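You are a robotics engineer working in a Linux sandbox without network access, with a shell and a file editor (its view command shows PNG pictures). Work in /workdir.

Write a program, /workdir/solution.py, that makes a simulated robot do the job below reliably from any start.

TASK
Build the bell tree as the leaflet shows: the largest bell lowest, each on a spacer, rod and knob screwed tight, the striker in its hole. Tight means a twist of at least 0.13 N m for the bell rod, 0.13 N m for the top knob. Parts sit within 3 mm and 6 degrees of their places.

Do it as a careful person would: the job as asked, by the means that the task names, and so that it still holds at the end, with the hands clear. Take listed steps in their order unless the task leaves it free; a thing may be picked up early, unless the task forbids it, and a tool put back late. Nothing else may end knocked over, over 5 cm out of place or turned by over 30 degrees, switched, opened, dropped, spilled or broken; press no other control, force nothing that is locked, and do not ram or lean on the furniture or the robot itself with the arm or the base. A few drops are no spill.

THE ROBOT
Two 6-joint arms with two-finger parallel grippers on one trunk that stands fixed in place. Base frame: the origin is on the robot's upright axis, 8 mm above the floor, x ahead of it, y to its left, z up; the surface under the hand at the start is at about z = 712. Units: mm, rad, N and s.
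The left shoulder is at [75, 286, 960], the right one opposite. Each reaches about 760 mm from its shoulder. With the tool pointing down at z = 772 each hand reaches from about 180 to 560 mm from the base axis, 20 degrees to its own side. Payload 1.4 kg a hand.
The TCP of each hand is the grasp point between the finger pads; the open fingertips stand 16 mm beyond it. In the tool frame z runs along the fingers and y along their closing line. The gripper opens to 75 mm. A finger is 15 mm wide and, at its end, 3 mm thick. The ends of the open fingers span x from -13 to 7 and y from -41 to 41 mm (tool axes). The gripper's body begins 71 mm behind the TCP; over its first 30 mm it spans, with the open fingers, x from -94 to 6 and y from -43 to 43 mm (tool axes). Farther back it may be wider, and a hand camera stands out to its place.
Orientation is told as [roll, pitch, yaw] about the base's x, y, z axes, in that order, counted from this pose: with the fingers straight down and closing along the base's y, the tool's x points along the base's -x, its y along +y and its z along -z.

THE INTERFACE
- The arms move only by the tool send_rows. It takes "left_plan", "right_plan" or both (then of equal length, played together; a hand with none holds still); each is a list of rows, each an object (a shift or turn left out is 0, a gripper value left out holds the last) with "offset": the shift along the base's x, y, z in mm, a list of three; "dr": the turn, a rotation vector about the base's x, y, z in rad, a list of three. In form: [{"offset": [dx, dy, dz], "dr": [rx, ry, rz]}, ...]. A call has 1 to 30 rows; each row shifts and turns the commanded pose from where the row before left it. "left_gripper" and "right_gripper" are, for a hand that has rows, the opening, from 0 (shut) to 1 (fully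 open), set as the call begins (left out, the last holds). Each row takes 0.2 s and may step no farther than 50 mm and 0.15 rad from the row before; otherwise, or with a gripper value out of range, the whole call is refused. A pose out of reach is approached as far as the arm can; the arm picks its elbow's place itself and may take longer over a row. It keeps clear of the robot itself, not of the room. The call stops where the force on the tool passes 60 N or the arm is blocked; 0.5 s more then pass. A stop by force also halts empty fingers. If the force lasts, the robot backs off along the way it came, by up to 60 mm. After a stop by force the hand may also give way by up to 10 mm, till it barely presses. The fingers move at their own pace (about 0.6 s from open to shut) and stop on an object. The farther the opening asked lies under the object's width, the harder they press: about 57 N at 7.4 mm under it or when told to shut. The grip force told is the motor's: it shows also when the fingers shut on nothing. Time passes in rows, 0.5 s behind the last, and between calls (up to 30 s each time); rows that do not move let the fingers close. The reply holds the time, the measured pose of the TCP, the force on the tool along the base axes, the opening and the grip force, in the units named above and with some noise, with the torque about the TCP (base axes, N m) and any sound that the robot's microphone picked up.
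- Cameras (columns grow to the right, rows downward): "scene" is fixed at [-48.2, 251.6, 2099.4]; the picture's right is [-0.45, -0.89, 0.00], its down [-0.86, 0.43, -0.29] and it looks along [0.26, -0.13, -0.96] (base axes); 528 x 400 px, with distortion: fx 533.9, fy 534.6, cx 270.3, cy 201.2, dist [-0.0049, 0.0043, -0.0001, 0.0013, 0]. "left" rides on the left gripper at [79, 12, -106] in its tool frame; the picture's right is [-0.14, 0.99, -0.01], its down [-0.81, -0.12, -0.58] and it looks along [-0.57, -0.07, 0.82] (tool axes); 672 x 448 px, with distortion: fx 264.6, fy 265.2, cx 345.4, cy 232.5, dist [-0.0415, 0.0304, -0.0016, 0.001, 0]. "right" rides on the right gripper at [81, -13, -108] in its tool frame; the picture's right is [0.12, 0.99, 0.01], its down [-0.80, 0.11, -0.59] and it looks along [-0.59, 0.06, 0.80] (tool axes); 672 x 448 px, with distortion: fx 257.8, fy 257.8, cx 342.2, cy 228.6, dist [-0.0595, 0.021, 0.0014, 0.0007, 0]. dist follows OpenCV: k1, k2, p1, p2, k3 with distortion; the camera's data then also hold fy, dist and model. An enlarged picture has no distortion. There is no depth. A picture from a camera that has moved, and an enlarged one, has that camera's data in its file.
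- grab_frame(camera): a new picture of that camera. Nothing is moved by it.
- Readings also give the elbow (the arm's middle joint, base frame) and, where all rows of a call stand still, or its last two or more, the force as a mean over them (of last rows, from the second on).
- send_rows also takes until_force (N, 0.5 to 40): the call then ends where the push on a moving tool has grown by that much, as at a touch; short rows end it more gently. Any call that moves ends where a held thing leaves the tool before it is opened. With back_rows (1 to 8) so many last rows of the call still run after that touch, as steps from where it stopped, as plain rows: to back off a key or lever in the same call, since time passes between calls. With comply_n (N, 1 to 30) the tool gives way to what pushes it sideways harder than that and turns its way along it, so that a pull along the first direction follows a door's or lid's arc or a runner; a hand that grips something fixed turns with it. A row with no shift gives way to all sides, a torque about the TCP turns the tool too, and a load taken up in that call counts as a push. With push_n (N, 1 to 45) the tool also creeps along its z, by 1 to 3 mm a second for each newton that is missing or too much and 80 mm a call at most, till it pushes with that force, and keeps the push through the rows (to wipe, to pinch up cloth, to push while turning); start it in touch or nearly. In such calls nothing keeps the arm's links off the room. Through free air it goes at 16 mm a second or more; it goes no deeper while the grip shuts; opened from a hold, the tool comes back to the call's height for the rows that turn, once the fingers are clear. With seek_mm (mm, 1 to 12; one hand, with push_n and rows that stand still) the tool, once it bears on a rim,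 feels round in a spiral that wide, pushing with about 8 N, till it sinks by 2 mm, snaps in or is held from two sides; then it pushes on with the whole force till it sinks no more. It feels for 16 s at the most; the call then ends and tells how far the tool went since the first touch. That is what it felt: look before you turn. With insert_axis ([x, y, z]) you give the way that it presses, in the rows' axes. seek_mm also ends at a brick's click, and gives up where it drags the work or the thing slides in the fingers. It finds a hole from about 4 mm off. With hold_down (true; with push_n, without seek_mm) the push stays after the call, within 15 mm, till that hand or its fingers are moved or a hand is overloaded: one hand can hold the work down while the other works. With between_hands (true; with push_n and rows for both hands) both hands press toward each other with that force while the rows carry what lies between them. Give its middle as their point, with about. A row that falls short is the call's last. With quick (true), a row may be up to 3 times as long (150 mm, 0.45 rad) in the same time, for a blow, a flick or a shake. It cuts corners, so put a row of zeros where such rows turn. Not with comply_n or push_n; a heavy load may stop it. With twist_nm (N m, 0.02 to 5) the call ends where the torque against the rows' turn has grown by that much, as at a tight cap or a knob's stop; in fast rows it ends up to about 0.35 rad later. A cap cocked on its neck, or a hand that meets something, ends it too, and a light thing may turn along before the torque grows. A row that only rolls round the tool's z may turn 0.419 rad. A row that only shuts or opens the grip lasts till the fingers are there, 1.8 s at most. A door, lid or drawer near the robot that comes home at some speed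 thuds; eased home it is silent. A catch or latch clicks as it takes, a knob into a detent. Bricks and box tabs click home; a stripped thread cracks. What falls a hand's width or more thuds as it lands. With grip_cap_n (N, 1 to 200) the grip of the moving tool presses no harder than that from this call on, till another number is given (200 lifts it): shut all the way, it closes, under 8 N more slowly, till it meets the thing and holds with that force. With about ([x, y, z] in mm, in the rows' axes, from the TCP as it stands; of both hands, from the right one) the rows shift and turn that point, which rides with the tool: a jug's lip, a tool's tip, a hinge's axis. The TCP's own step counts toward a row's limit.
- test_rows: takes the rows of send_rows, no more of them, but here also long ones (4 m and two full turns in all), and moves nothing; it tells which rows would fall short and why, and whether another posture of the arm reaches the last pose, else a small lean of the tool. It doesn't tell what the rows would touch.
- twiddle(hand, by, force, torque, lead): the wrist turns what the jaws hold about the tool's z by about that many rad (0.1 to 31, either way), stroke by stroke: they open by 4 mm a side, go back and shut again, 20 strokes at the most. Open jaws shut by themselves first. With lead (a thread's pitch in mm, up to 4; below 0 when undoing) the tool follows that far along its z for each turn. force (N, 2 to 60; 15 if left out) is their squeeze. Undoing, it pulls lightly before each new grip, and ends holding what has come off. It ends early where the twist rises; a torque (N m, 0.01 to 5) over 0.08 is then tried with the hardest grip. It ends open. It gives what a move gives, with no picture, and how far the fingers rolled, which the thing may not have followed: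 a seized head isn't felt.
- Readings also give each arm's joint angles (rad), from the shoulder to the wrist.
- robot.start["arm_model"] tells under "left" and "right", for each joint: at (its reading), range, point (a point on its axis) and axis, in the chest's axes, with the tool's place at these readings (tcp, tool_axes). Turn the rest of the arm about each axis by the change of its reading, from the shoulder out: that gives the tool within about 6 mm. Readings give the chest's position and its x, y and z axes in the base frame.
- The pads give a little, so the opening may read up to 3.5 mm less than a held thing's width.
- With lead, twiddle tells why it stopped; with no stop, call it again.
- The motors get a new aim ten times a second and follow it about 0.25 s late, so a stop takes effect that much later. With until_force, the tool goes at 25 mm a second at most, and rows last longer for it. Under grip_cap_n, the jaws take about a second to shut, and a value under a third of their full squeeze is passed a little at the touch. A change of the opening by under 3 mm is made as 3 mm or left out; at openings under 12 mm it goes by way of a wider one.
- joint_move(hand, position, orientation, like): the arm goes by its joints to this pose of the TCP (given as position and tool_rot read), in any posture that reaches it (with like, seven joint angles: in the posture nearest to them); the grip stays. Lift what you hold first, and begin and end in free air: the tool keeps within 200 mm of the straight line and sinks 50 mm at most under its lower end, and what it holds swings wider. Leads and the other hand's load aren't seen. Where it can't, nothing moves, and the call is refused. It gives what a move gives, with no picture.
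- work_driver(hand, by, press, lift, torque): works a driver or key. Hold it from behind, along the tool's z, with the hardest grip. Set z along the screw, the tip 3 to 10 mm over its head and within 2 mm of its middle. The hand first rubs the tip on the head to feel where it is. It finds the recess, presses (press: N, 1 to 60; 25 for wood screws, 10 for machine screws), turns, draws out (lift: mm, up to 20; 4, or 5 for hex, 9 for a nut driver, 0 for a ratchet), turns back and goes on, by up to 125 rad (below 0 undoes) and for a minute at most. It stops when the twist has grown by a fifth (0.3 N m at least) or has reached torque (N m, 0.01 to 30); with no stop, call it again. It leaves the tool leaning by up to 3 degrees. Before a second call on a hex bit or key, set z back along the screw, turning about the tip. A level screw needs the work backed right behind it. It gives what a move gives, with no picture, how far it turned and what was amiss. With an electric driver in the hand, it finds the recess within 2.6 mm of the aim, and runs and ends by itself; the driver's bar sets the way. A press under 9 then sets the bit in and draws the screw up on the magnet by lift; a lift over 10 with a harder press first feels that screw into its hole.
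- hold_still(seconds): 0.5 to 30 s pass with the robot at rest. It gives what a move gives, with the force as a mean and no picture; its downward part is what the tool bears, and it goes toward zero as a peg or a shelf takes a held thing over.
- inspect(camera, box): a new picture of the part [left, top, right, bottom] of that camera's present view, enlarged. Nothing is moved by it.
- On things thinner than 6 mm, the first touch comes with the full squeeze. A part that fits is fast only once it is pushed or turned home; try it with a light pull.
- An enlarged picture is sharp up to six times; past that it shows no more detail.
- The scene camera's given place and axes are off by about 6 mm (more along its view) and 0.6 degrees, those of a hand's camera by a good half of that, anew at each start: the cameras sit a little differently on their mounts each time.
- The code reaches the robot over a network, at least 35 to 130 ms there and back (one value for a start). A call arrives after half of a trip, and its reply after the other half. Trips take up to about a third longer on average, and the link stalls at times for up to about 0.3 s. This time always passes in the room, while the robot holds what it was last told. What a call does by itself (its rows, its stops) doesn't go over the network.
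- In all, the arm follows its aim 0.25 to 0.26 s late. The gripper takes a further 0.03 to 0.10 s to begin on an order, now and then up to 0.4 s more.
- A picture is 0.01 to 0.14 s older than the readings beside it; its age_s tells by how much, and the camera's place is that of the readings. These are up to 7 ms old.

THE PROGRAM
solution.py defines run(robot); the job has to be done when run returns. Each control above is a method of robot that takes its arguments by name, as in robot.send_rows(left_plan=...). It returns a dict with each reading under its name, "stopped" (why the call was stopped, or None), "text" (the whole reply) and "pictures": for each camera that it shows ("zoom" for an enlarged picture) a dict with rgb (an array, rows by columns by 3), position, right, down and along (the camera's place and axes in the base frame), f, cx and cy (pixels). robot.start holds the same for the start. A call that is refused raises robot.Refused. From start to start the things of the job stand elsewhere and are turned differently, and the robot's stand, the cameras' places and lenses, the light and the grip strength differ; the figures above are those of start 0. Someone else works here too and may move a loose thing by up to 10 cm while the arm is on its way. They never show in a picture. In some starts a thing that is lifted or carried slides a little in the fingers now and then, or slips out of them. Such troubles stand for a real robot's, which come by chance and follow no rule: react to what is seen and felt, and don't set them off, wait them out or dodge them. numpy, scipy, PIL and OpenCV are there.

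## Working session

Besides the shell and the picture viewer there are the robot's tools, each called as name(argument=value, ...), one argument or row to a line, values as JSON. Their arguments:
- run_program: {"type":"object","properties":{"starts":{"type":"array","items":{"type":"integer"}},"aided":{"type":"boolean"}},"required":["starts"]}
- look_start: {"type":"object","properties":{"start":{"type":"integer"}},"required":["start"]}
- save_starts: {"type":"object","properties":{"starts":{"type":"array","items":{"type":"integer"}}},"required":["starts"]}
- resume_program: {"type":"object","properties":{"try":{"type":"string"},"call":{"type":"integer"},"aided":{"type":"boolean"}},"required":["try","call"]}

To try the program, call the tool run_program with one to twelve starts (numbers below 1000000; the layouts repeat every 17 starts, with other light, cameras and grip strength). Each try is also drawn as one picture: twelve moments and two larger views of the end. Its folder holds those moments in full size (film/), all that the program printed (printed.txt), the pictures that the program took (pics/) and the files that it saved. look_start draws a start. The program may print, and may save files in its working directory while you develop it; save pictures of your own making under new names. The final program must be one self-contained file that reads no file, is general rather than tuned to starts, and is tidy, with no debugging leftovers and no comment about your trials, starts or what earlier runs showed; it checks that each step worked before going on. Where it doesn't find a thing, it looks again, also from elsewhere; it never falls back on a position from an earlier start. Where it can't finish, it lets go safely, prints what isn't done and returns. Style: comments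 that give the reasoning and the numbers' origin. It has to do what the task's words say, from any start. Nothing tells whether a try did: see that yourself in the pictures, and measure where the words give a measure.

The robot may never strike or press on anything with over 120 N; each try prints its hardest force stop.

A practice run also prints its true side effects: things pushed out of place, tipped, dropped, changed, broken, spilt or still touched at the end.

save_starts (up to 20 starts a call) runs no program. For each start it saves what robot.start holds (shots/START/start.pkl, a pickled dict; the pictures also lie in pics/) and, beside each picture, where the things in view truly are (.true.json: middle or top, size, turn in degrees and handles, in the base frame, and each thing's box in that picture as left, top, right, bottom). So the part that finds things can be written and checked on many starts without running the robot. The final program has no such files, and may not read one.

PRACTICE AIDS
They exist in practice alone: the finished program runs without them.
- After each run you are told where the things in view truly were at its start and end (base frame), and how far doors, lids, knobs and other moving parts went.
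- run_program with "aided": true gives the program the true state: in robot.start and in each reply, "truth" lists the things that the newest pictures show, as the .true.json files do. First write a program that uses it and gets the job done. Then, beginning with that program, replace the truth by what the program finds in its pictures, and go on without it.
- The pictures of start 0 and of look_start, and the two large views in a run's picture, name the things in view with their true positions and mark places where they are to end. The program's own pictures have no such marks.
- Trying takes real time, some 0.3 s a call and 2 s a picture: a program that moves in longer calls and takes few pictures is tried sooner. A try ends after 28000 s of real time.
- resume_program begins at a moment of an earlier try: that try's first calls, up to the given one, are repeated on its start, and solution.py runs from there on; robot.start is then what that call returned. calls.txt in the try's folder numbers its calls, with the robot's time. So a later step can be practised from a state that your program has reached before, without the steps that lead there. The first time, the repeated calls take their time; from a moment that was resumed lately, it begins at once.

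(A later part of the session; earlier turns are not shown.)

View /workdir/my/ov0.png

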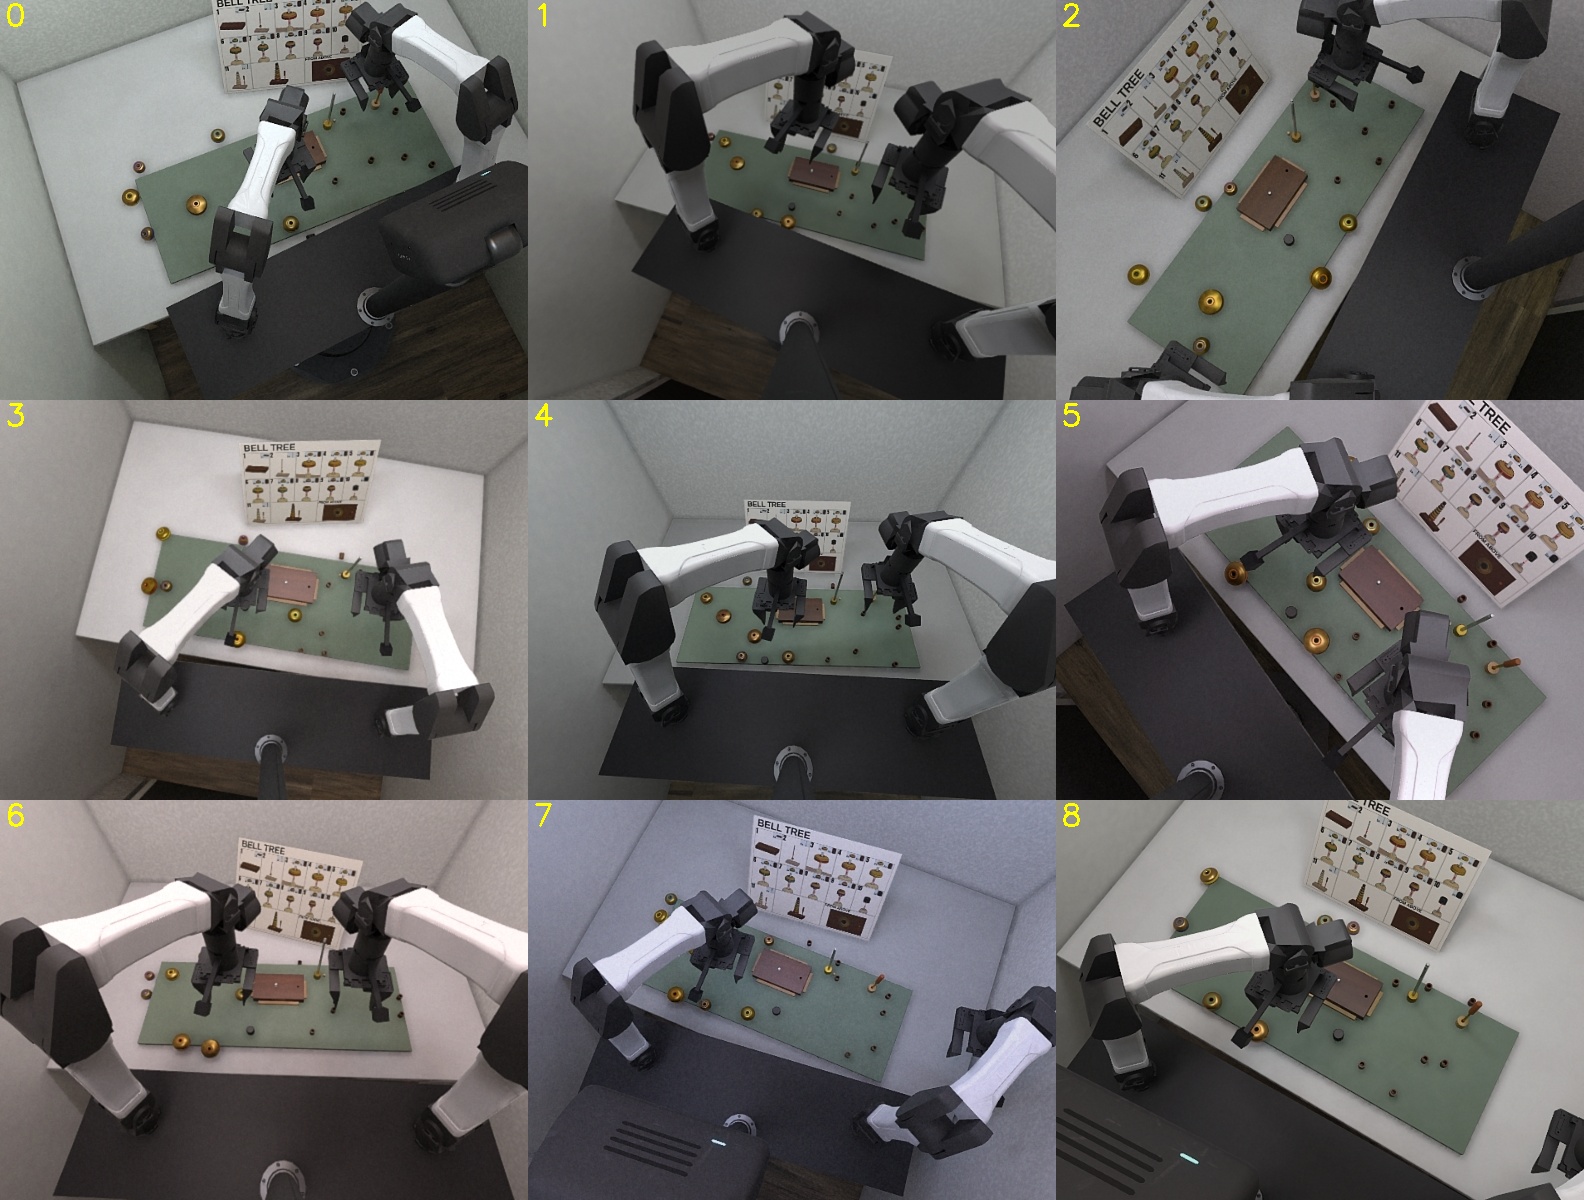

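View /workdir/my/ov1.png

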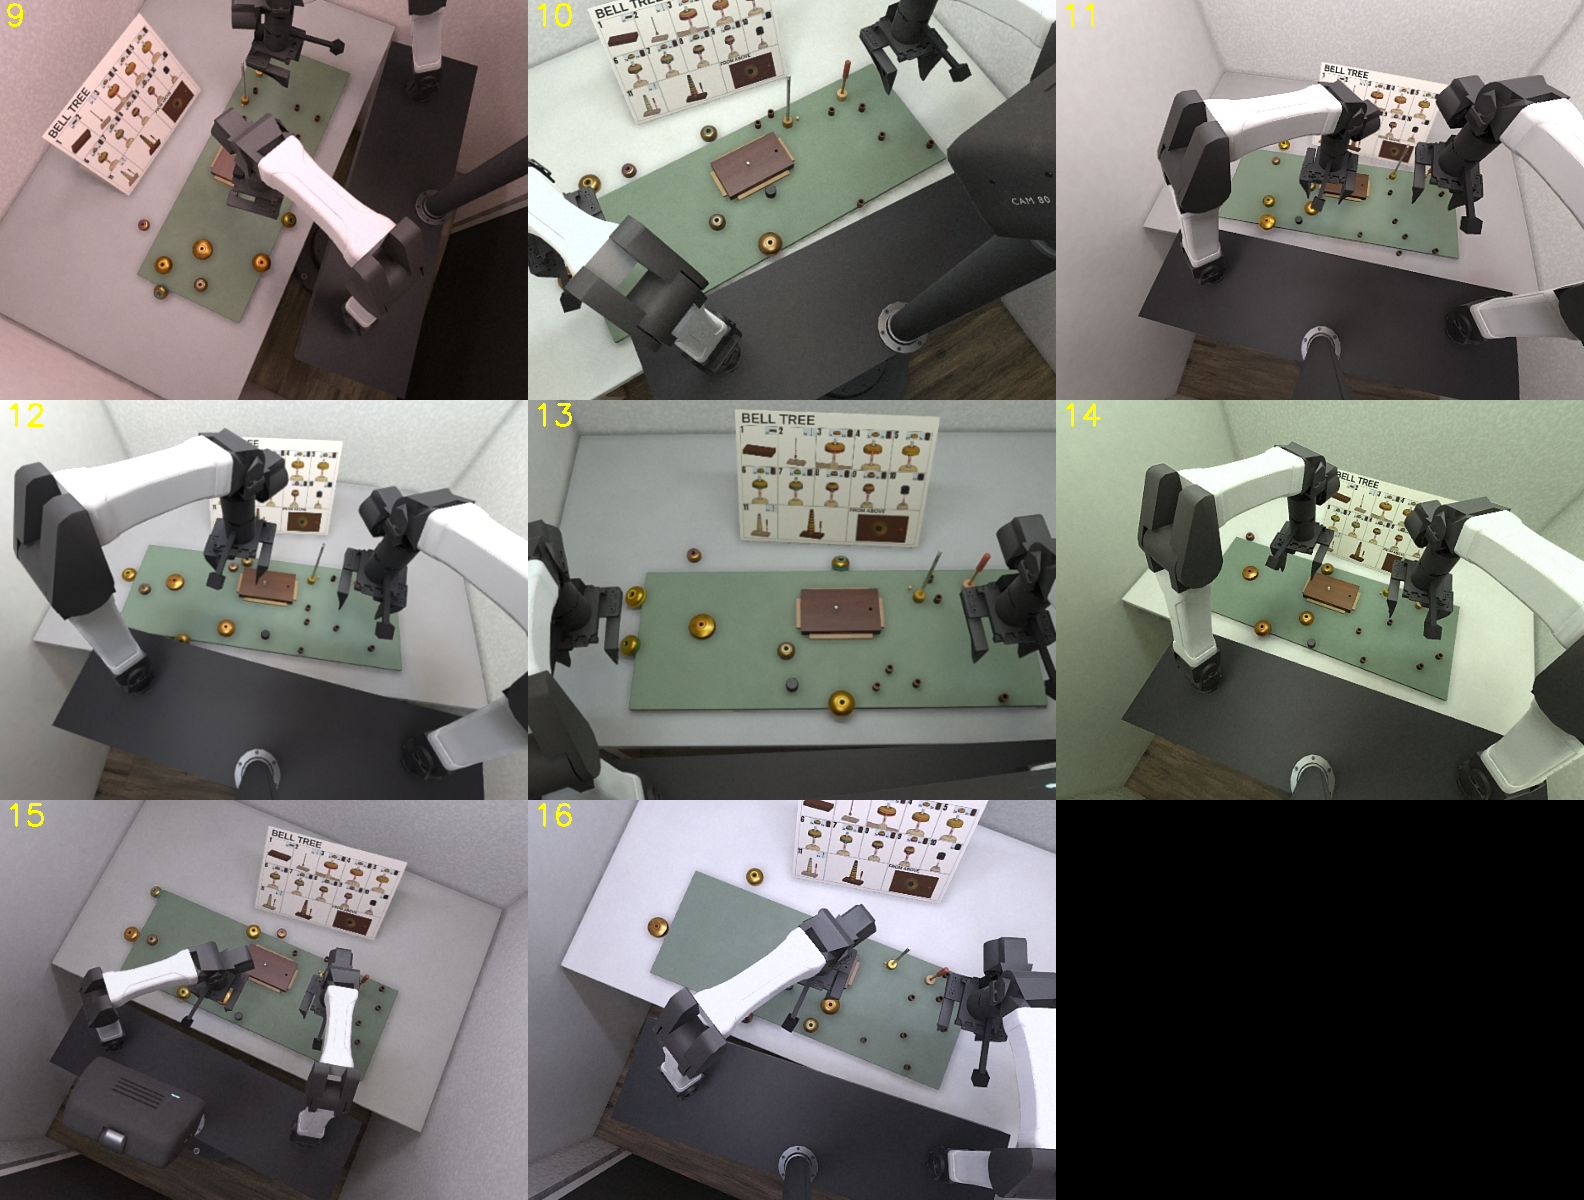

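```bash
cd /workdir; cat > solution.py <<'E'
import numpy as np, cv2, pickle
from scipy.spatial.transform import Rotation as Ro
def run(robot):
    s=robot.start
    print([k for k in s]); print([a for a in dir(robot) if not a.startswith('_')])
    print(s.get('truth'))
    r=robot.send_rows(left_plan=[{"offset":[0,40,0]}]*6, right_plan=[{"offset":[-10,-30,10]}]*6)
    print(r['text']); print([k for k in r], list(r['pictures']))
    r=robot.grab_frame(camera='scene'); print(r['text'])
    for box in ([230,30,390,135],[235,40,315,100],[305,40,385,100],[230,75,310,135],[300,75,380,135],[255,150,335,210],[320,140,400,200]):
        r=robot.inspect(camera='scene',box=box)
        print({k:(v.shape if k=='rgb' else v) for k,v in r['pictures']['zoom'].items()})
    print(r['text'])
E
```

```text
(no output)
```

run_program(
  starts=[3],
  aided=true,
)

```text
start 3: the program ran to its end; ended at 3 s after 9 calls; force stops 0; side effects: none; picture: runs/003_start3/film.png
truly, at the start (base frame, mm): wooden spacer middle [235.0, -64.0, 751.0], turned 19.0 degrees; red banded bell middle [389.0, 445.0, 747.0], turned -129.0 degrees; wooden spacer middle [441.0, -358.0, 751.0], turned -137.0 degrees; orange banded bell middle [248.0, 138.0, 750.0], turned -137.0 degrees; wooden spacer middle [509.0, -231.0, 751.0], turned -162.0 degrees; yellow banded bell middle [573.0, 430.0, 744.0], turned 83.0 degrees; wooden spacer middle [562.0, -171.0, 734.0], turned -94.0 degrees; green banded bell middle [344.0, -35.0, 750.0], turned -90.0 degrees; wooden spacer middle [454.0, -133.0, 751.0], turned 66.0 degrees; teal banded bell middle [416.0, 122.0, 750.0], turned 122.0 degrees; wooden spacer middle [295.0, -124.0, 751.0], turned 77.0 degrees; blue banded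 bell middle [394.0, 387.0, 750.0], turned -93.0 degrees; wooden spacer middle [235.0, -137.0, 751.0], turned 61.0 degrees; purple banded bell middle [579.0, 160.0, 742.0], turned -168.0 degrees; bell striker middle [486.0, -298.0, 810.0], turned -93.0 degrees; bell rod middle [493.0, -185.0, 841.0], turned -12.0 degrees
truly, at the end (base frame, mm): wooden spacer middle [235.0, -64.0, 751.0], turned 19.0 degrees; red banded bell middle [389.0, 445.0, 747.0], turned -129.0 degrees; wooden spacer middle [441.0, -358.0, 751.0], turned -137.0 degrees; orange banded bell middle [248.0, 138.0, 750.0], turned -137.0 degrees; wooden spacer middle [509.0, -231.0, 751.0], turned -162.0 degrees; yellow banded bell middle [573.0, 430.0, 744.0], turned 83.0 degrees; wooden spacer middle [562.0, -171.0, 734.0], turned -94.0 degrees; green banded bell middle [344.0, -35.0, 750.0], turned -90.0 degrees; wooden spacer middle [454.0, -133.0, 751.0], turned 66.0 degrees; teal banded bell middle [416.0, 122.0, 750.0], turned 122.0 degrees; wooden spacer middle [295.0, -124.0, 751.0], turned 77.0 degrees; blue banded bell middle [394.0, 387.0, 750.0], turned -93.0 degrees; wooden spacer middle [235.0, -137.0, 751.0], turned 61.0 degrees; purple banded bell middle [579.0, 160.0, 742.0], turned -168.0 degrees; bell striker middle [486.0, -298.0, 810.0], turned -93.0 degrees; bell rod middle [493.0, -185.0, 841.0], turned -12.0 degrees
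]
right joints allow a turn about the tool's z of: [2.618, -1.745]
chest position: [-0.1, 0.0, 959.9]
chest axes: [[1.0, 0.0, 0.0], [0.0, 1.0, 0.0], [0.0, 0.0, 1.0]]
['stopped', 'text', 'time_s', 'left_position', 'left_tool_rot', 'left_contact_force', 'left_moment', 'left_opening', 'left_grasp_force', 'left_joint angles', 'left_elbow', 'right_position', 'right_tool_rot', 'right_contact_force', 'right_moment', 'right_opening', 'right_grasp_force', 'right_joint angles', 'right_elbow', "left joints allow a turn about the tool's z of", "right joints allow a turn about the tool's z of", 'chest position', 'chest axes', 'truth', 'pictures'] []
taken
{'position': array([ 189.3,   32.4, 1822.3]), 'right': array([ 0.1133, -0.9936,  0.    ]), 'down': array([-0.9774, -0.1115, -0.1794]), 'along': array([ 0.1782,  0.0203, -0.9838]), 'f': 1109.2, 'cx': 135.0, 'cy': 591.0, 'age_s': 0.033, 'rgb': (399, 528, 3)}
{'position': array([ 189.3,   32.4, 1822.3]), 'right': array([ 0.1133, -0.9936,  0.    ]), 'down': array([-0.9774, -0.1115, -0.1794]), 'along': array([ 0.1782,  0.0203, -0.9838]), 'f': 2210.5, 'cx': 238.5, 'cy': 1057.7, 'age_s': 0.033, 'rgb': (399, 528, 3)}
{'position': array([ 189.3,   32.4, 1822.3]), 'right': array([ 0.1133, -0.9936,  0.    ]), 'down': array([-0.9774, -0.1115, -0.1794]), 'along': array([ 0.1782,  0.0203, -0.9838]), 'f': 2186.3, 'cx': -214.9, 'cy': 1051.0, 'age_s': 0.042, 'rgb': (399, 528, 3)}
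{'position': array([ 189.3,   32.4, 1822.3]), 'right': array([ 0.1133, -0.9936,  0.    ]), 'down': array([-0.9774, -0.1115, -0.1794]), 'along': array([ 0.1782,  0.0203, -0.9838]), 'f': 2232.2, 'cx': 271.5, 'cy': 832.4, 'age_s': 0.032, 'rgb': (399, 528, 3)}
{'position': array([ 189.3,   32.4, 1822.3]), 'right': array([ 0.1133, -0.9936,  0.    ]), 'down': array([-0.9774, -0.1115, -0.1794]), 'along': array([ 0.1782,  0.0203, -0.9838]), 'f': 2213.6, 'cx': -186.3, 'cy': 829.3, 'age_s': 0.021, 'rgb': (399, 528, 3)}
{'position': array([ 189.3,   32.4, 1822.3]), 'right': array([ 0.1133, -0.9936,  0.    ]), 'down': array([-0.9774, -0.1115, -0.1794]), 'along': array([ 0.1782,  0.0203, -0.9838]), 'f': 2252.8, 'cx': 106.4, 'cy': 339.0, 'age_s': 0.041, 'rgb': (399, 528, 3)}
{'position': array([ 189.3,   32.4, 1822.3]), 'right': array([ 0.1133, -0.9936,  0.    ]), 'down': array([-0.9774, -0.1115, -0.1794]), 'along': array([ 0.1782,  0.0203, -0.9838]), 'f': 2224.3, 'cx': -317.8, 'cy': 404.0, 'age_s': 0.03, 'rgb': (399, 528, 3)}
6.50 times; it has an f, cx and cy of its own
```

```bash
cd /workdir; ls -R runs/003_start3 | head -60; cat runs/003_start3/printed.txt | cut -c1-3000 | head -50; cat runs/003_start3/calls.txt; cat > tools/mont.py <<'E'
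import sys, cv2, numpy as np
def mont(files,out,cols=3,w=None):
    ims=[cv2.imread(f) if isinstance(f,str) else f for f in files]
    if w: ims=[cv2.resize(i,(w,int(i.shape[0]*w/i.shape[1])),interpolation=cv2.INTER_AREA if w<i.shape[1] else cv2.INTER_CUBIC) for i in ims]
    H=max(i.shape[0] for i in ims);W=max(i.shape[1] for i in ims)
    rows=(len(ims)+cols-1)//cols
    o=np.zeros((rows*H,cols*W,3),np.uint8)
    for k,i in enumerate(ims):
        i=i.copy()
        if isinstance(files[k],str): cv2.putText(i,files[k].split('/')[-1][:-4],(3,14),0,0.5,(0,255,255),1)
        o[k//cols*H:k//cols*H+i.shape[0],k%cols*W:k%cols*W+i.shape[1]]=i
    cv2.imwrite(out,o)
if __name__=='__main__':
    mont(sys.argv[4:],sys.argv[1],int(sys.argv[2]),int(sys.argv[3]) or None)
E
python3 tools/mont.py my/m.png 3 0 runs/003_start3/pics/*zoom*.png
```

```text
runs/003_start3:
calls.txt
film
film.png
pics
printed.txt
solution.py

runs/003_start3/film:
00_0s.png
01_0s.png
02_0s.png
03_2s.png
04_2s.png
05_2s.png
06_2s.png
07_2s.png
08_2s.png
09_3s.png
10_3s.png
11_3s.png

runs/003_start3/pics:
000_left.json
000_left.png
000_right.json
000_right.png
000_scene.json
000_scene.png
002_scene.json
002_scene.png
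003_zoom.json
003_zoom.png
004_zoom.json
004_zoom.png
005_zoom.json
005_zoom.png
006_zoom.json
006_zoom.png
007_zoom.json
007_zoom.png
008_zoom.json
008_zoom.png
009_zoom.json
009_zoom.png
['stopped', 'text', 'time_s', 'left_position', 'left_tool_rot', 'left_contact_force', 'left_moment', 'left_opening', 'left_grasp_force', 'left_joint angles', 'left_elbow', 'right_position', 'right_tool_rot', 'right_contact_force', 'right_moment', 'right_opening', 'right_grasp_force', 'right_joint angles', 'right_elbow', 'chest position', 'chest axes', 'truth', 'pictures', 'arm_model']
['Refused', 'start']
[{'name': 'wooden spacer', 'centre': [235.0, -64.0, 751.0], 'size': [16.0, 16.0, 20.0], 'yaw': 19.0, 'tilt': 0, 'foot_top_z': [741.0, 761.0]}, {'name': 'red banded bell', 'centre': [389.0, 445.0, 747.0], 'size': [58.0, 58.0, 19.0], 'yaw': -129.0, 'tilt': 25, 'foot_top_z': [722.0, 773.0]}, {'name': 'wooden spacer', 'centre': [441.0, -358.0, 751.0], 'size': [16.0, 16.0, 20.0], 'yaw': -137.0, 'tilt': 0, 'foot_top_z': [741.0, 761.0]}, {'name': 'orange banded bell', 'centre': [248.0, 138.0, 750.0], 'size': [54.0, 54.0, 19.0], 'yaw': -137.0, 'tilt': 0, 'foot_top_z': [741.0, 760.0]}, {'name': 'wooden spacer', 'centre': [509.0, -231.0, 751.0], 'size': [16.0, 16.0, 20.0], 'yaw': -162.0, 'tilt': 0, 'foot_top_z': [741.0, 761.0]}, {'name': 'yellow banded bell', 'centre': [573.0, 430.0, 744.0], 'size': [50.0, 50.0, 19.0], 'yaw': 83.0, 'tilt': 21, 'foot_top_z': [723.0, 765.0]}, {'name': 'wooden spacer', 'centre': [562.0, -171.0, 734.0], 'size': [16.0, 16.0, 20.0], 'yaw': -94.0, 'tilt': 90, 'foot_top_z': [724.0, 744.0]}, {'name': 'green banded bell', 'centre': [344.0, -35.0, 750.0], 'size': [46.0, 46.0, 19.0], 'yaw': -90.0, 'tilt': 0, 'foot_top_z': [741.0, 760.0]}, {'name': 'wooden spacer', 'centre':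 [454.0, -133.0, 751.0], 'size': [16.0, 16.0, 20.0], 'yaw': 66.0, 'tilt': 0, 'foot_top_z': [741.0, 761.0]}, {'name': 'teal banded bell', 'centre': [416.0, 122.0, 750.0], 'size': [42.0, 42.0, 19.0], 'yaw': 122.0, 'tilt': 0, 'foot_top_z': [741.0, 760.0]}, {'name': 'wooden spacer', 'centre': [295.0, -124.0, 751.0], 'size': [16.0, 16.0, 20.0], 'yaw': 77.0, 'tilt': 0, 'foot_top_z': [741.0, 761.0]}, {'name': 'blue banded bell', 'centre': [394.0, 387.0, 750.0], 'size': [38.0, 38.0, 19.0], 'yaw': -93.0, 'tilt': 0, 'foot_top_z': [741.0, 760.0]}, {'name': 'wooden spacer', 'centre': [235.0, -137.0, 751.0], 'size': [16.0, 16.0, 20.0], 'yaw': 61.0, 'tilt': 0, 'foot_top_z': [741.0, 761.0]}, {'name': 'purple banded bell', 'centre': [579.0, 160.0, 742.0], 'size': [34.0, 34.0, 19.0], 'yaw': -168.0, 'tilt': 26, 'foot_top_z': [725.0, 760.0]}, {'name': 'bell striker', 'centre': [486.0, -298.0, 810.0], 'size': [14.0, 14.0, 139.0], 'yaw': -93.0, 'tilt': 2, 'foot_top_z': [740.0, 880.0]}, {'name': 'bell rod', 'centre': [493.0, -185.0, 841.0], 'size': [26.0, 26.0, 201.0], 'yaw': -12.0, 'tilt': 0, 'foot_top_z': [741.0, 941.0]}]
time_s: 1.8
left_position: [312.3, 355.2, 963.9]
left_tool_rot: [0.007, 0.002, 0.0]
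left_contact_force: [-3.5, -0.8, -0.4]
left_moment: [0.05, -0.06, 0.04]
left_opening: 75.1
left_grasp_force: 0.1
left_joint angles: [-0.182, 0.115, 0.0, 1.77, 1.258, 1.578, -0.18]
left_elbow: [109.0, 309.1, 1221.9]
right_position: [270.7, -395.2, 1023.1]
right_tool_rot: [-0.002, 0.009, -0.004]
right_contact_force: [-2.6, 1.9, -2.3]
right_moment: [-0.05, 0.0, -0.05]
right_opening: 75.1
right_grasp_force: 0.2
right_joint angles: [-0.356, 0.017, 0.0, 1.639, 1.494, 1.574, -0.351]
right_elbow: [83.1, -309.0, 1223.9]
left joints allow a turn about the tool's z of: [1.92, -2.269]
right joints allow a turn about the tool's z of: [2.618, -1.745]
chest position: [-0.1, 0.0, 959.9]
chest axes: [[1.0, 0.0, 0.0], [0.0, 1.0, 0.0], [0.0, 0.0, 1.0]]
['stopped', 'text', 'time_s', 'left_position', 'left_tool_rot', 'left_contact_force', 'left_moment', 'left_opening', 'left_grasp_force', 'left_joint angles', 'left_elbow', 'right_position', 'right_tool_rot', 'right_contact_force', 'right_moment', 'right_opening', 'right_grasp_force', 'right_joint angles', 'right_elbow', "left joints allow a turn about the tool's z of", "right joints allow a turn about the tool's z of", 'chest position', 'chest axes', 'truth', 'pictures'] []
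taken
{'position': array([ 189.3,   32.4, 1822.3]), 'right': array([ 0.1133, -0.9936,  0.    ]), 'down': array([-0.9774, -0.1115, -0.1794]), 'along': array([ 0.1782,  0.0203, -0.9838]), 'f': 1109.2, 'cx': 135.0, 'cy': 591.0, 'age_s': 0.033, 'rgb': (399, 528, 3)}
{'position': array([ 189.3,   32.4, 1822.3]), 'right': array([ 0.1133, -0.9936,  0.    ]), 'down': array([-0.9774, -0.1115, -0.1794]), 'along': array([ 0.1782,  0.0203, -0.9838]), 'f': 2210.5, 'cx': 238.5, 'cy': 1057.7, 'age_s': 0.033, 'rgb': (399, 528, 3)}
{'position': array([ 189.3,   32.4, 1822.3]), 'right': array([ 0.1133, -0.9936,  0.    ]), 'down': array([-0.9774, -0.1115, -0.1794]), 'along': array([ 0.1782,  0.0203, -0.9838]), 'f': 2186.3, 'cx': -214.9, 'cy': 1051.0, 'age_s': 0.042, 'rgb': (399, 528, 3)}
{'position': array([ 189.3,   32.4, 1822.3]), 'right': array([ 0.1133, -0.9936,  0.    ]), 'down': array([-0.9774, -0.1115, -0.1794]), 'along': array([ 0.1782,  0.0203, -0.9838]), 'f': 2232.2, 'cx': 271.5, 'cy': 832.4, 'age_s': 0.032, 'rgb': (399, 528, 3)}
{'position': array([ 189.3,   32.4, 1822.3]), 'right': array([ 0.1133, -0.9936,  0.    ]), 'down': array([-0.9774, -0.1115, -0.1794]), 'along': array([ 0.1782,  0.0203, -0.9838]), 'f': 2213.6, 'cx': -186.3, 'cy': 829.3, 'age_s': 0.021, 'rgb': (399, 528, 3)}
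{'position': array([ 189.3,   32.4, 1822.3]), 'right': array([ 0.1133, -0.9936,  0.    ]), 'down': array([-0.9774, -0.1115, -0.1794]), 'along': array([ 0.1782,  0.0203, -0.9838]), 'f': 2252.8, 'cx': 106.4, 'cy': 339.0, 'age_s': 0.041, 'rgb': (399, 528, 3)}
{'position': array([ 189.3,   32.4, 1822.3]), 'right': array([ 0.1133, -0.9936,  0.    ]), 'down': array([-0.9774, -0.1115, -0.1794]), 'along': array([ 0.1782,  0.0203, -0.9838]), 'f': 2224.3, 'cx': -317.8, 'cy': 404.0, 'age_s': 0.03, 'rgb': (399, 528, 3)}
6.50 times; it has an f, cx and cy of its own
1 1.8 s send_rows
2 1.9 s grab_frame
3 1.9 s inspect
4 2.0 s inspect
5 2.1 s inspect
6 2.2 s inspect
7 2.3 s inspect
8 2.5 s inspect
9 2.5 s inspect
```

View /workdir/my/m.png

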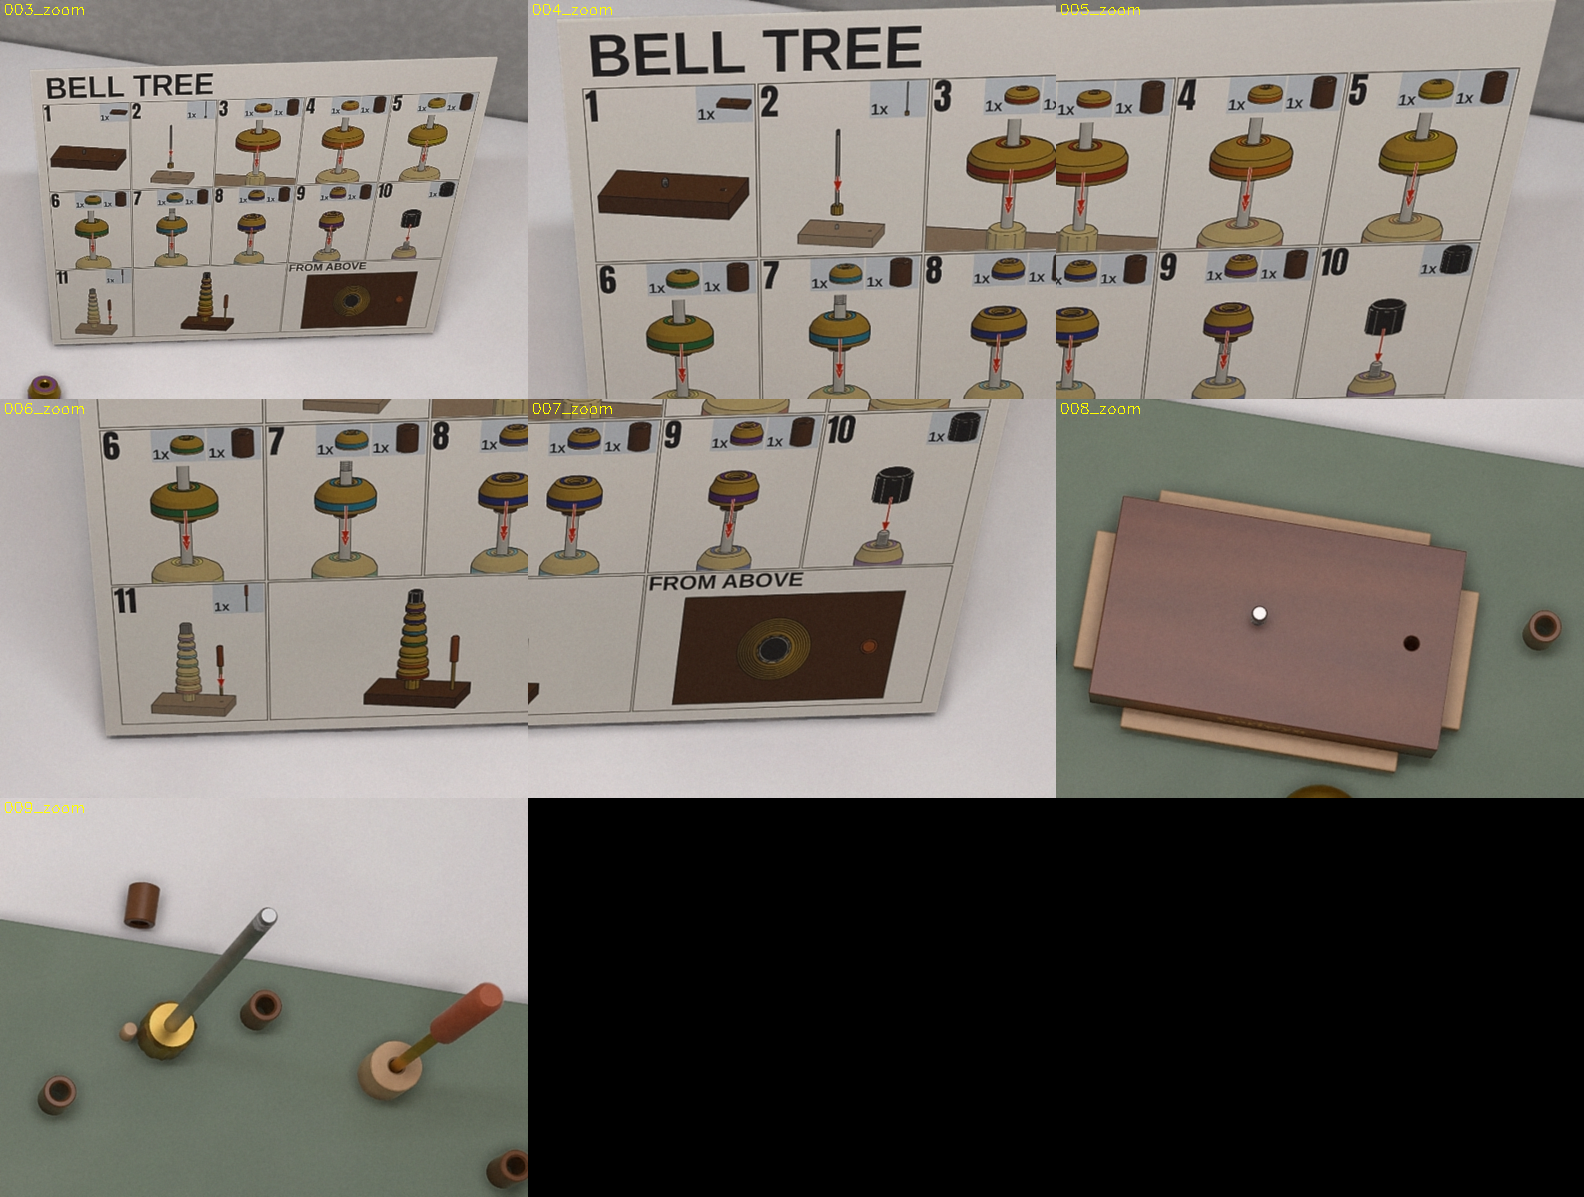

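View /workdir/runs/003_start3/film.png

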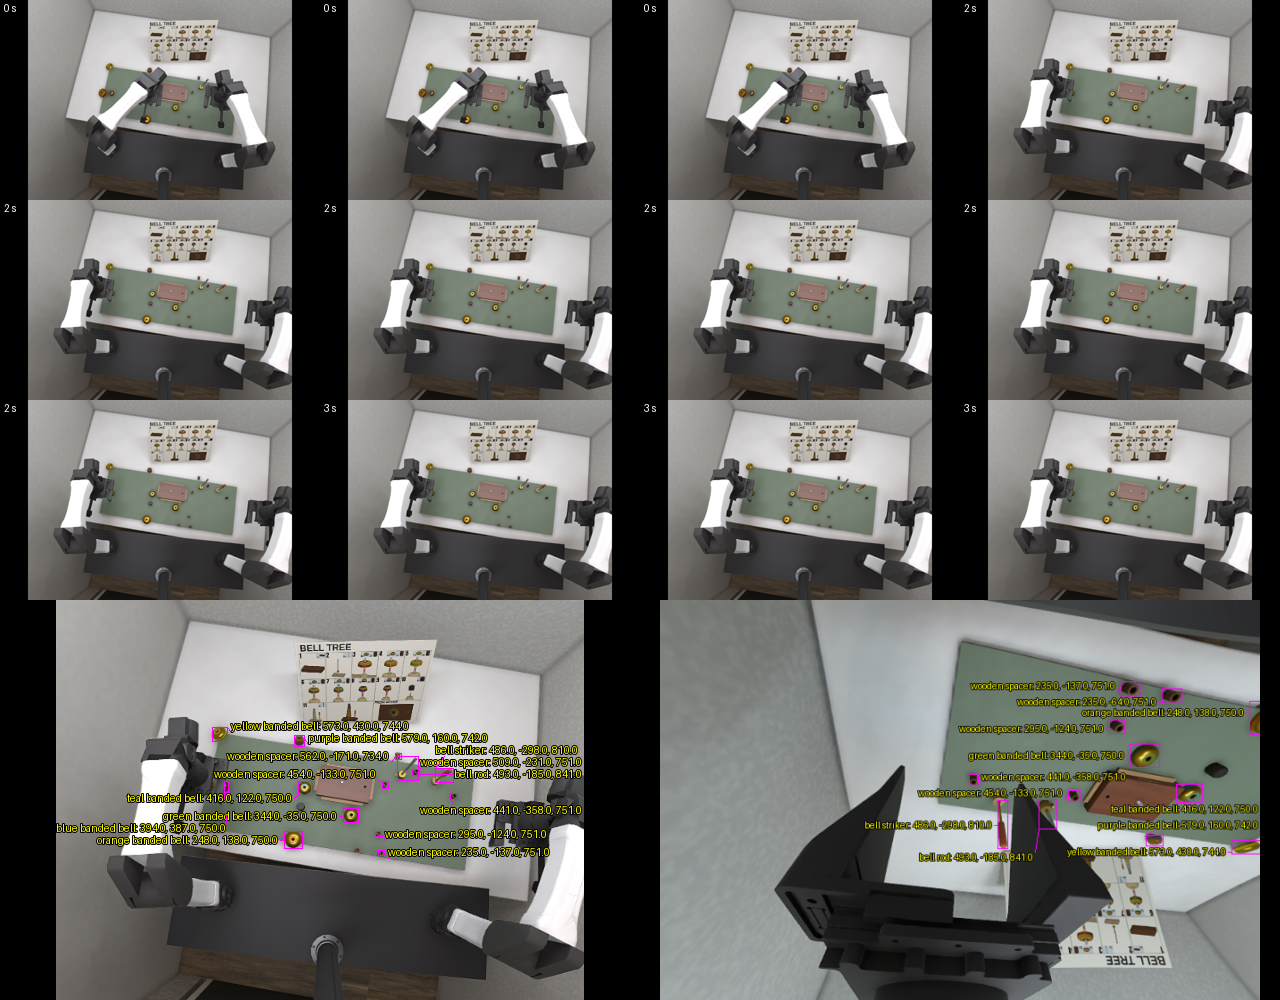

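save_starts(
  starts=[17,18,19,20,21,22,23,24,25,26,27,28,29,30,31,32,33,34,35,36],
)

```text
shots/17: start.pkl, pics/000_scene.true.json, pics/000_right.true.json, pics/000_left.true.json
shots/18: start.pkl, pics/000_scene.true.json, pics/000_right.true.json, pics/000_left.true.json
shots/19: start.pkl, pics/000_scene.true.json, pics/000_right.true.json, pics/000_left.true.json
shots/20: start.pkl, pics/000_scene.true.json, pics/000_right.true.json, pics/000_left.true.json
shots/21: start.pkl, pics/000_scene.true.json, pics/000_right.true.json, pics/000_left.true.json
shots/22: start.pkl, pics/000_scene.true.json, pics/000_right.true.json, pics/000_left.true.json
shots/23: start.pkl, pics/000_scene.true.json, pics/000_right.true.json, pics/000_left.true.json
shots/24: start.pkl, pics/000_scene.true.json, pics/000_right.true.json, pics/000_left.true.json
shots/25: start.pkl, pics/000_scene.true.json, pics/000_right.true.json, pics/000_left.true.json
shots/26: start.pkl, pics/000_scene.true.json, pics/000_right.true.json, pics/000_left.true.json
shots/27: start.pkl, pics/000_scene.true.json, pics/000_right.true.json, pics/000_left.true.json
shots/28: start.pkl, pics/000_scene.true.json, pics/000_right.true.json, pics/000_left.true.json
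shots/29: start.pkl, pics/000_scene.true.json, pics/000_right.true.json, pics/000_left.true.json
shots/30: start.pkl, pics/000_scene.true.json, pics/000_right.true.json, pics/000_left.true.json
shots/31: start.pkl, pics/000_scene.true.json, pics/000_right.true.json, pics/000_left.true.json
shots/32: start.pkl, pics/000_scene.true.json, pics/000_right.true.json, pics/000_left.true.json
shots/33: start.pkl, pics/000_scene.true.json, pics/000_right.true.json, pics/000_left.true.json
shots/34: start.pkl, pics/000_scene.true.json, pics/000_right.true.json, pics/000_left.true.json
shots/35: start.pkl, pics/000_scene.true.json, pics/000_right.true.json, pics/000_left.true.json
shots/36: start.pkl, pics/000_scene.true.json, pics/000_right.true.json, pics/000_left.true.json
```

save_starts(
  starts=[37,38,39,40,41,42,43,44,45,46,47,48,49,50,51,52,53,54,55,56],
)

```text
shots/37: start.pkl, pics/000_scene.true.json, pics/000_right.true.json, pics/000_left.true.json
shots/38: start.pkl, pics/000_scene.true.json, pics/000_right.true.json, pics/000_left.true.json
shots/39: start.pkl, pics/000_scene.true.json, pics/000_right.true.json, pics/000_left.true.json
shots/40: start.pkl, pics/000_scene.true.json, pics/000_right.true.json, pics/000_left.true.json
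shots/41: start.pkl, pics/000_scene.true.json, pics/000_right.true.json, pics/000_left.true.json
shots/42: start.pkl, pics/000_scene.true.json, pics/000_right.true.json, pics/000_left.true.json
shots/43: start.pkl, pics/000_scene.true.json, pics/000_right.true.json, pics/000_left.true.json
shots/44: start.pkl, pics/000_scene.true.json, pics/000_right.true.json, pics/000_left.true.json
shots/45: start.pkl, pics/000_scene.true.json, pics/000_right.true.json, pics/000_left.true.json
shots/46: start.pkl, pics/000_scene.true.json, pics/000_right.true.json, pics/000_left.true.json
shots/47: start.pkl, pics/000_scene.true.json, pics/000_right.true.json, pics/000_left.true.json
shots/48: start.pkl, pics/000_scene.true.json, pics/000_right.true.json, pics/000_left.true.json
shots/49: start.pkl, pics/000_scene.true.json, pics/000_right.true.json, pics/000_left.true.json
shots/50: start.pkl, pics/000_scene.true.json, pics/000_right.true.json, pics/000_left.true.json
shots/51: start.pkl, pics/000_scene.true.json, pics/000_right.true.json, pics/000_left.true.json
shots/52: start.pkl, pics/000_scene.true.json, pics/000_right.true.json, pics/000_left.true.json
shots/53: start.pkl, pics/000_scene.true.json, pics/000_right.true.json, pics/000_left.true.json
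shots/54: start.pkl, pics/000_scene.true.json, pics/000_right.true.json, pics/000_left.true.json
shots/55: start.pkl, pics/000_scene.true.json, pics/000_right.true.json, pics/000_left.true.json
shots/56: start.pkl, pics/000_scene.true.json, pics/000_right.true.json, pics/000_left.true.json
```

```bash
cd /workdir; cat > tools/stats.py <<'E'
import pickle, json, numpy as np, glob, collections
def things(s):
    th={}
    for c in ('scene','left','right'):
        for t in json.load(open(f'shots/{s}/pics/000_{c}.true.json'))['things']:
            th[(t['name'],tuple(t['centre']))]=t
    return [t for k,t in sorted(th.items())]
if __name__=='__main__':
    S=sorted(int(p.split('/')[-1]) for p in glob.glob('shots/*'))
    for s in (0,17,34,51,3,20,37):
        d=pickle.load(open(f'shots/{s}/start.pkl','rb')); p=d['pictures']['scene']
        print(s,p['position'],p['f'],d['left_position'],'; '.join(f"{t['name'].replace(' banded bell','').replace('wooden ','')} {[int(x) for x in t['centre']]}"+(f" t{t['tilt']}" if t['tilt'] else '') for t in things(s)[:10]))
    by=collections.defaultdict(list)
    for s in S:
        for t in things(s): by[t['name']].append(t['centre']+t['size']+[t['tilt'],s])
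    for n,v in by.items():
        v=np.array(v); print(n,len(v),v.min(0)[:6],v.max(0)[:6],'tilts',[(int(a[7]),int(a[6])) for a in v if a[6]>3])
    for h in ('left','right'):
        F=[];P=[]
        for s in S:
            d=pickle.load(open(f'shots/{s}/start.pkl','rb')); p=d['pictures'][h]
            R=np.array(d['arm_model'][h]['tool_axes']).T
            P.append(list(R.T@(p['position']-d[h+'_position']))+list(R.T@p['along'])+list(R.T@p['right'])+[p['f'],p['dist'][0]])
        P=np.array(P); np.set_printoptions(precision=2,suppress=True,linewidth=200); print(h,P.min(0),P.max(0),sep='\n')
E
python3 tools/stats.py
```

```text
0 [ -48.2  251.6 2099.4] 533.9 [264.1, 64.0, 984.6] bell rod [447, -147, 822]; bell striker [445, -297, 792] t2; blue [385, 422, 728] t26; green [240, 70, 735]; orange [227, 220, 735]; purple [571, 371, 721]; red [398, 272, 735]; teal [560, 137, 721]; spacer [219, -346, 735]; spacer [271, -290, 735]
17 [ -28.5   91.2 2120.7] 544.6 [261.2, 73.5, 994.4] bell rod [447, -147, 822]; bell striker [445, -297, 792] t2; blue [385, 423, 728] t26; green [240, 70, 735]; orange [227, 220, 735]; purple [571, 371, 721]; red [398, 272, 735]; teal [560, 137, 721]; spacer [219, -346, 735]; spacer [271, -290, 735]
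34 [ 294.3  373.1 1760.4] 408.0 [270.6, 44.9, 948.4] bell rod [447, -147, 822]; bell striker [445, -297, 792] t2; blue [385, 422, 728] t26; green [240, 70, 735]; orange [227, 220, 735]; purple [571, 371, 721]; red [398, 272, 735]; teal [560, 137, 721]; spacer [219, -346, 735]; spacer [271, -290, 735]
51 [ 112.5   22.8 1795.4] 491.5 [268.5, 48.1, 948.9] bell rod [447, -147, 822]; bell striker [445, -297, 792] t2; blue [385, 422, 728] t26; green [240, 70, 735]; orange [227, 220, 735]; purple [571, 371, 721]; red [398, 272, 735]; teal [560, 137, 721]; spacer [219, -346, 735]; spacer [271, -290, 735]
3 [ 189.3   32.4 1822.3] 342.1 [313.1, 113.4, 963.8] bell rod [493, -185, 841]; bell striker [486, -298, 810] t2; blue [394, 387, 750]; green [344, -35, 750]; orange [248, 138, 750]; purple [579, 160, 742] t26; red [389, 445, 747] t25; teal [416, 122, 750]; spacer [235, -137, 751]; spacer [235, -64, 751]
20 [ 102.3 -297.9 2109.8] 533.9 [277.5, 437.4, 960.4] bell rod [493, -185, 841]; bell striker [486, -298, 810] t2; blue [394, 387, 750]; green [344, -35, 750]; orange [248, 138, 750]; purple [579, 159, 742] t25; red [389, 448, 746] t22; teal [416, 122, 750]; spacer [235, -137, 751]; spacer [235, -64, 751]
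37 [   4.6  -52.7 1770.9] 528.6 [309.2, 123.9, 963.8] bell rod [493, -185, 841]; bell striker [486, -298, 810] t2; blue [394, 387, 750]; green [344, -35, 750]; orange [248, 138, 750]; purple [581, 160, 736]; red [390, 465, 743] t15; teal [416, 122, 750]; spacer [235, -137, 751]; spacer [235, -64, 751]
bell rod 57 [ 447. -217.  818.   24.   24.  186.] [553.  -7. 841.  26.  26. 201.] tilts []
bell striker 57 [ 445. -329.  789.   13.   13.  129.] [ 560. -140.  810.   14.   14.  139.] tilts []
blue banded bell 57 [234.  73. 721.  35.  35.  18.] [437. 551. 750.  38.  38.  19.] tilts [(0, 26), (1, 27), (14, 30), (16, 28), (17, 26), (18, 27), (31, 30), (33, 27), (34, 26), (35, 27), (48, 30), (50, 27), (51, 26), (52, 27)]
green banded bell 57 [187. -35. 729.  42.  42.  18.] [537. 401. 750.  46.  46.  19.] tilts [(9, 26), (10, 26), (12, 28), (13, 23), (26, 26), (27, 26), (29, 27), (30, 23), (43, 26), (44, 26), (46, 28), (47, 23)]
orange banded bell 57 [215. -32. 732.  50.  50.  18.] [384. 465. 750.  54.  54.  19.] tilts [(2, 26), (5, 25), (15, 16), (19, 26), (22, 25), (32, 27), (36, 26), (39, 25), (49, 27), (53, 26), (56, 25)]
purple banded bell 57 [428.  24. 719.  31.  31.  18.] [648. 560. 745.  34.  34.  19.] tilts [(3, 26), (20, 25), (54, 25)]
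red banded bell 57 [250.  93. 729.  54.  54.  18.] [467. 539. 748.  58.  58.  19.] tilts [(3, 25), (6, 21), (20, 22), (23, 21), (37, 15), (40, 21), (54, 20)]
teal banded bell 57 [266. -56. 719.  39.  39.  18.] [609. 466. 750.  42.  42.  19.] tilts [(9, 25), (13, 21), (15, 21), (25, 20), (26, 25), (30, 30), (32, 34), (43, 26), (47, 30), (49, 31)]
wooden spacer 398 [ 219. -384.  718.   15.   15.   18.] [605.  58. 751.  16.  16.  20.] tilts [(3, 90), (4, 90), (20, 90), (21, 90), (37, 90), (38, 90), (54, 90), (55, 90)]
yellow banded bell 57 [333. 107. 721.  46.  46.  18.] [605. 538. 748.  50.  50.  19.] tilts [(3, 21), (7, 17), (8, 20), (13, 21), (20, 21), (24, 17), (25, 20), (30, 26), (37, 21), (41, 17), (42, 20), (47, 27), (54, 21)]
top knob 1 [312.  64. 749.  25.  25.  21.] [312.  64. 749.  25.  25.  21.] tilts []
left
[  75.55    2.19 -110.81   -0.68   -0.13    0.73   -0.21    0.98   -0.1   212.6    -0.11]
[  89.11   13.27 -104.48   -0.54    0.01    0.84    0.02    1.      0.1   342.3    -0.03]
right
[  76.11  -14.95 -111.47   -0.67   -0.01    0.74   -0.01    0.98   -0.11  220.1    -0.11]
[  89.09   -2.68 -105.21   -0.54    0.13    0.84    0.22    1.      0.09  316.6    -0.04]
```

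```bash
cd /workdir
cat > lib0.py <<'E'
import numpy as np, cv2, pickle, time
from scipy.spatial.transform import Rotation as Ro
np.set_printoptions(precision=2,suppress=True,linewidth=200)
DOWN=np.diag([-1.,1,-1])
def rv(v): return Ro.from_rotvec(v).as_matrix()
def tool(yaw=0,pitch=0,roll=0): return Ro.from_euler('xyz',[roll,pitch,yaw]).as_matrix()@DOWN
class Bot:
    def __init__(s,robot):
        s.r=robot; s.last=robot.start; s.log=[]
        s.cmd={h:s.pose(h) for h in ('left','right')}
    def pose(s,h):
        return np.array(s.last[h+'_position']), Ro.from_euler('xyz',s.last[h+'_tool_rot']).as_matrix()@DOWN
    def go(s,h,p=None,R=None,step=35,hold=0,grip=None,**kw):
        p0,R0=s.cmd[h]; p=p0 if p is None else np.array(p,float); R=R0 if R is None else R
        w=Ro.from_matrix(R@R0.T).as_rotvec()
        n=int(max(1,np.ceil(np.linalg.norm(p-p0)/step),np.ceil(np.linalg.norm(w)/0.12)))
        rows=[{'offset':list((p-p0)/n),'dr':list(w/n)}]*n+[{'offset':[0,0,0]}]*hold
        if grip is not None: kw[h+'_gripper']=grip
        for i in range(0,len(rows),30):
            s.last=s.r.send_rows(**{h+'_plan':rows[i:i+30]},**kw)
        s.cmd[h]=(p,R)
        if s.last['stopped']: print('STOP',s.last['stopped'])
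        return s.last
    def err(s,h):
        p,R=s.pose(h); return p-s.cmd[h][0], np.degrees(Ro.from_matrix(R@s.cmd[h][1].T).as_rotvec())
    def pic(s,cam,box=None,tag=''):
        r=s.r.grab_frame(camera=cam) if box is None else s.r.inspect(camera=cam,box=[float(b) for b in box])
        p=list(r['pictures'].values())[0]
        s.log.append(dict(cam=cam,box=box,tag=tag,pic=p,read={k:v for k,v in s.last.items() if k not in('pictures','text')},truth=r.get('truth')))
        return p
    def save(s):
        pickle.dump(dict(start=s.r.start,log=s.log),open('log.pkl','wb'))
def proj(p,X):
    R=np.array([p['right'],p['down'],p['along']]); c=(np.atleast_2d(X)-p['position'])@R.T
    x,y=c[:,0]/c[:,2],c[:,1]/c[:,2]; d=p.get('dist',np.zeros(5)); r=x*x+y*y; k=1+d[0]*r+d[1]*r*r
    return np.c_[p['cx']+p['f']*(x*k+2*d[2]*x*y+d[3]*(r+2*x*x)),p['cy']+p.get('fy',p['f'])*(y*k+d[2]*(r+2*y*y)+2*d[3]*x*y)]
E
cat lib0.py > solution.py; cat >> solution.py <<'E'
def run(robot):
    b=Bot(robot); t0=time.time()
    b.go('left',[300,400,1000]); print(b.err('left'))
    b.go('right',[330,-20,960],tool(0.8)); print(b.err('right'))
    for i in range(3): b.go('right'); print('zero',b.err('right'))
    for ax in range(3):
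        for d in [.5]*6+[-.5]*10+[.5]*4:
            p=b.cmd['right'][0].copy(); p[ax]+=d; b.go('right',p)
            print(ax,p,b.pose('right')[0],b.err('right')[1],b.last['right_contact_force'],b.last['time_s'])
    print('time',time.time()-t0); t0=time.time()
    r=robot.grab_frame(camera='right'); print(list(r)); print('time',time.time()-t0); t0=time.time()
    r=robot.inspect(camera='right',box=[300,150,412,225]); print(list(r),r['text']); print('time',time.time()-t0); t0=time.time()
    def look(h,p,R,X,ws=(60,)):
        b.go(h,p,R); print('at',p,b.err(h),b.last[h+'_joint angles'])
        f=b.pic(h)
        for x in X:
            u=proj(f,x[:3])[0]; w=max(56,x[3]/2*f['f']/np.dot(x[:3]-f['position'],f['along']))
            try: b.pic(h,[u[0]-w,u[1]-w*2/3,u[0]+w,u[1]+w*2/3])
            except robot.Refused as e: print(e)
    look('right',[420,-30,820],tool(0.6),[np.array([440,-35,770,90])])
    look('right',[304,-185,800],tool(0.4),[np.array([304,-185,748,50])])
    look('right',[420,-230,800],tool(0.2,-0.2),[np.array([496,-217,760,80]),np.array([517,-329,760,80])])
    b.go('right',[330,-240,980],tool(0.2))
    look('right',[490,-217,980],tool(0.2),[np.array([496,-217,930,60])])
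    b.go('right',grip=0,hold=5); f=b.pic('right'); u=proj(f,b.pose('right')[0])[0]; b.pic('right',[u[0]-56,u[1]-45,u[0]+56,u[1]+30])
    b.go('right',grip=0.3,hold=5); f=b.pic('right'); b.pic('right',[u[0]-56,u[1]-45,u[0]+56,u[1]+30])
    look('left',[448,248,810],tool(-0.1),[np.array([448,248,747,80])])
    look('left',[414,400,810],tool(0.3),[np.array([414,400,742,80])])
    look('left',[312,64,810],tool(-0.7),[np.array([312,64,749,60])])
    b.go('left',[330,100,980],tool(-0.7))
    look('left',[400,-30,1000],tool(-1.0,-0.6),[np.array([490,-217,990,200])])
    b.save()
E
```

```text
(no output)
```

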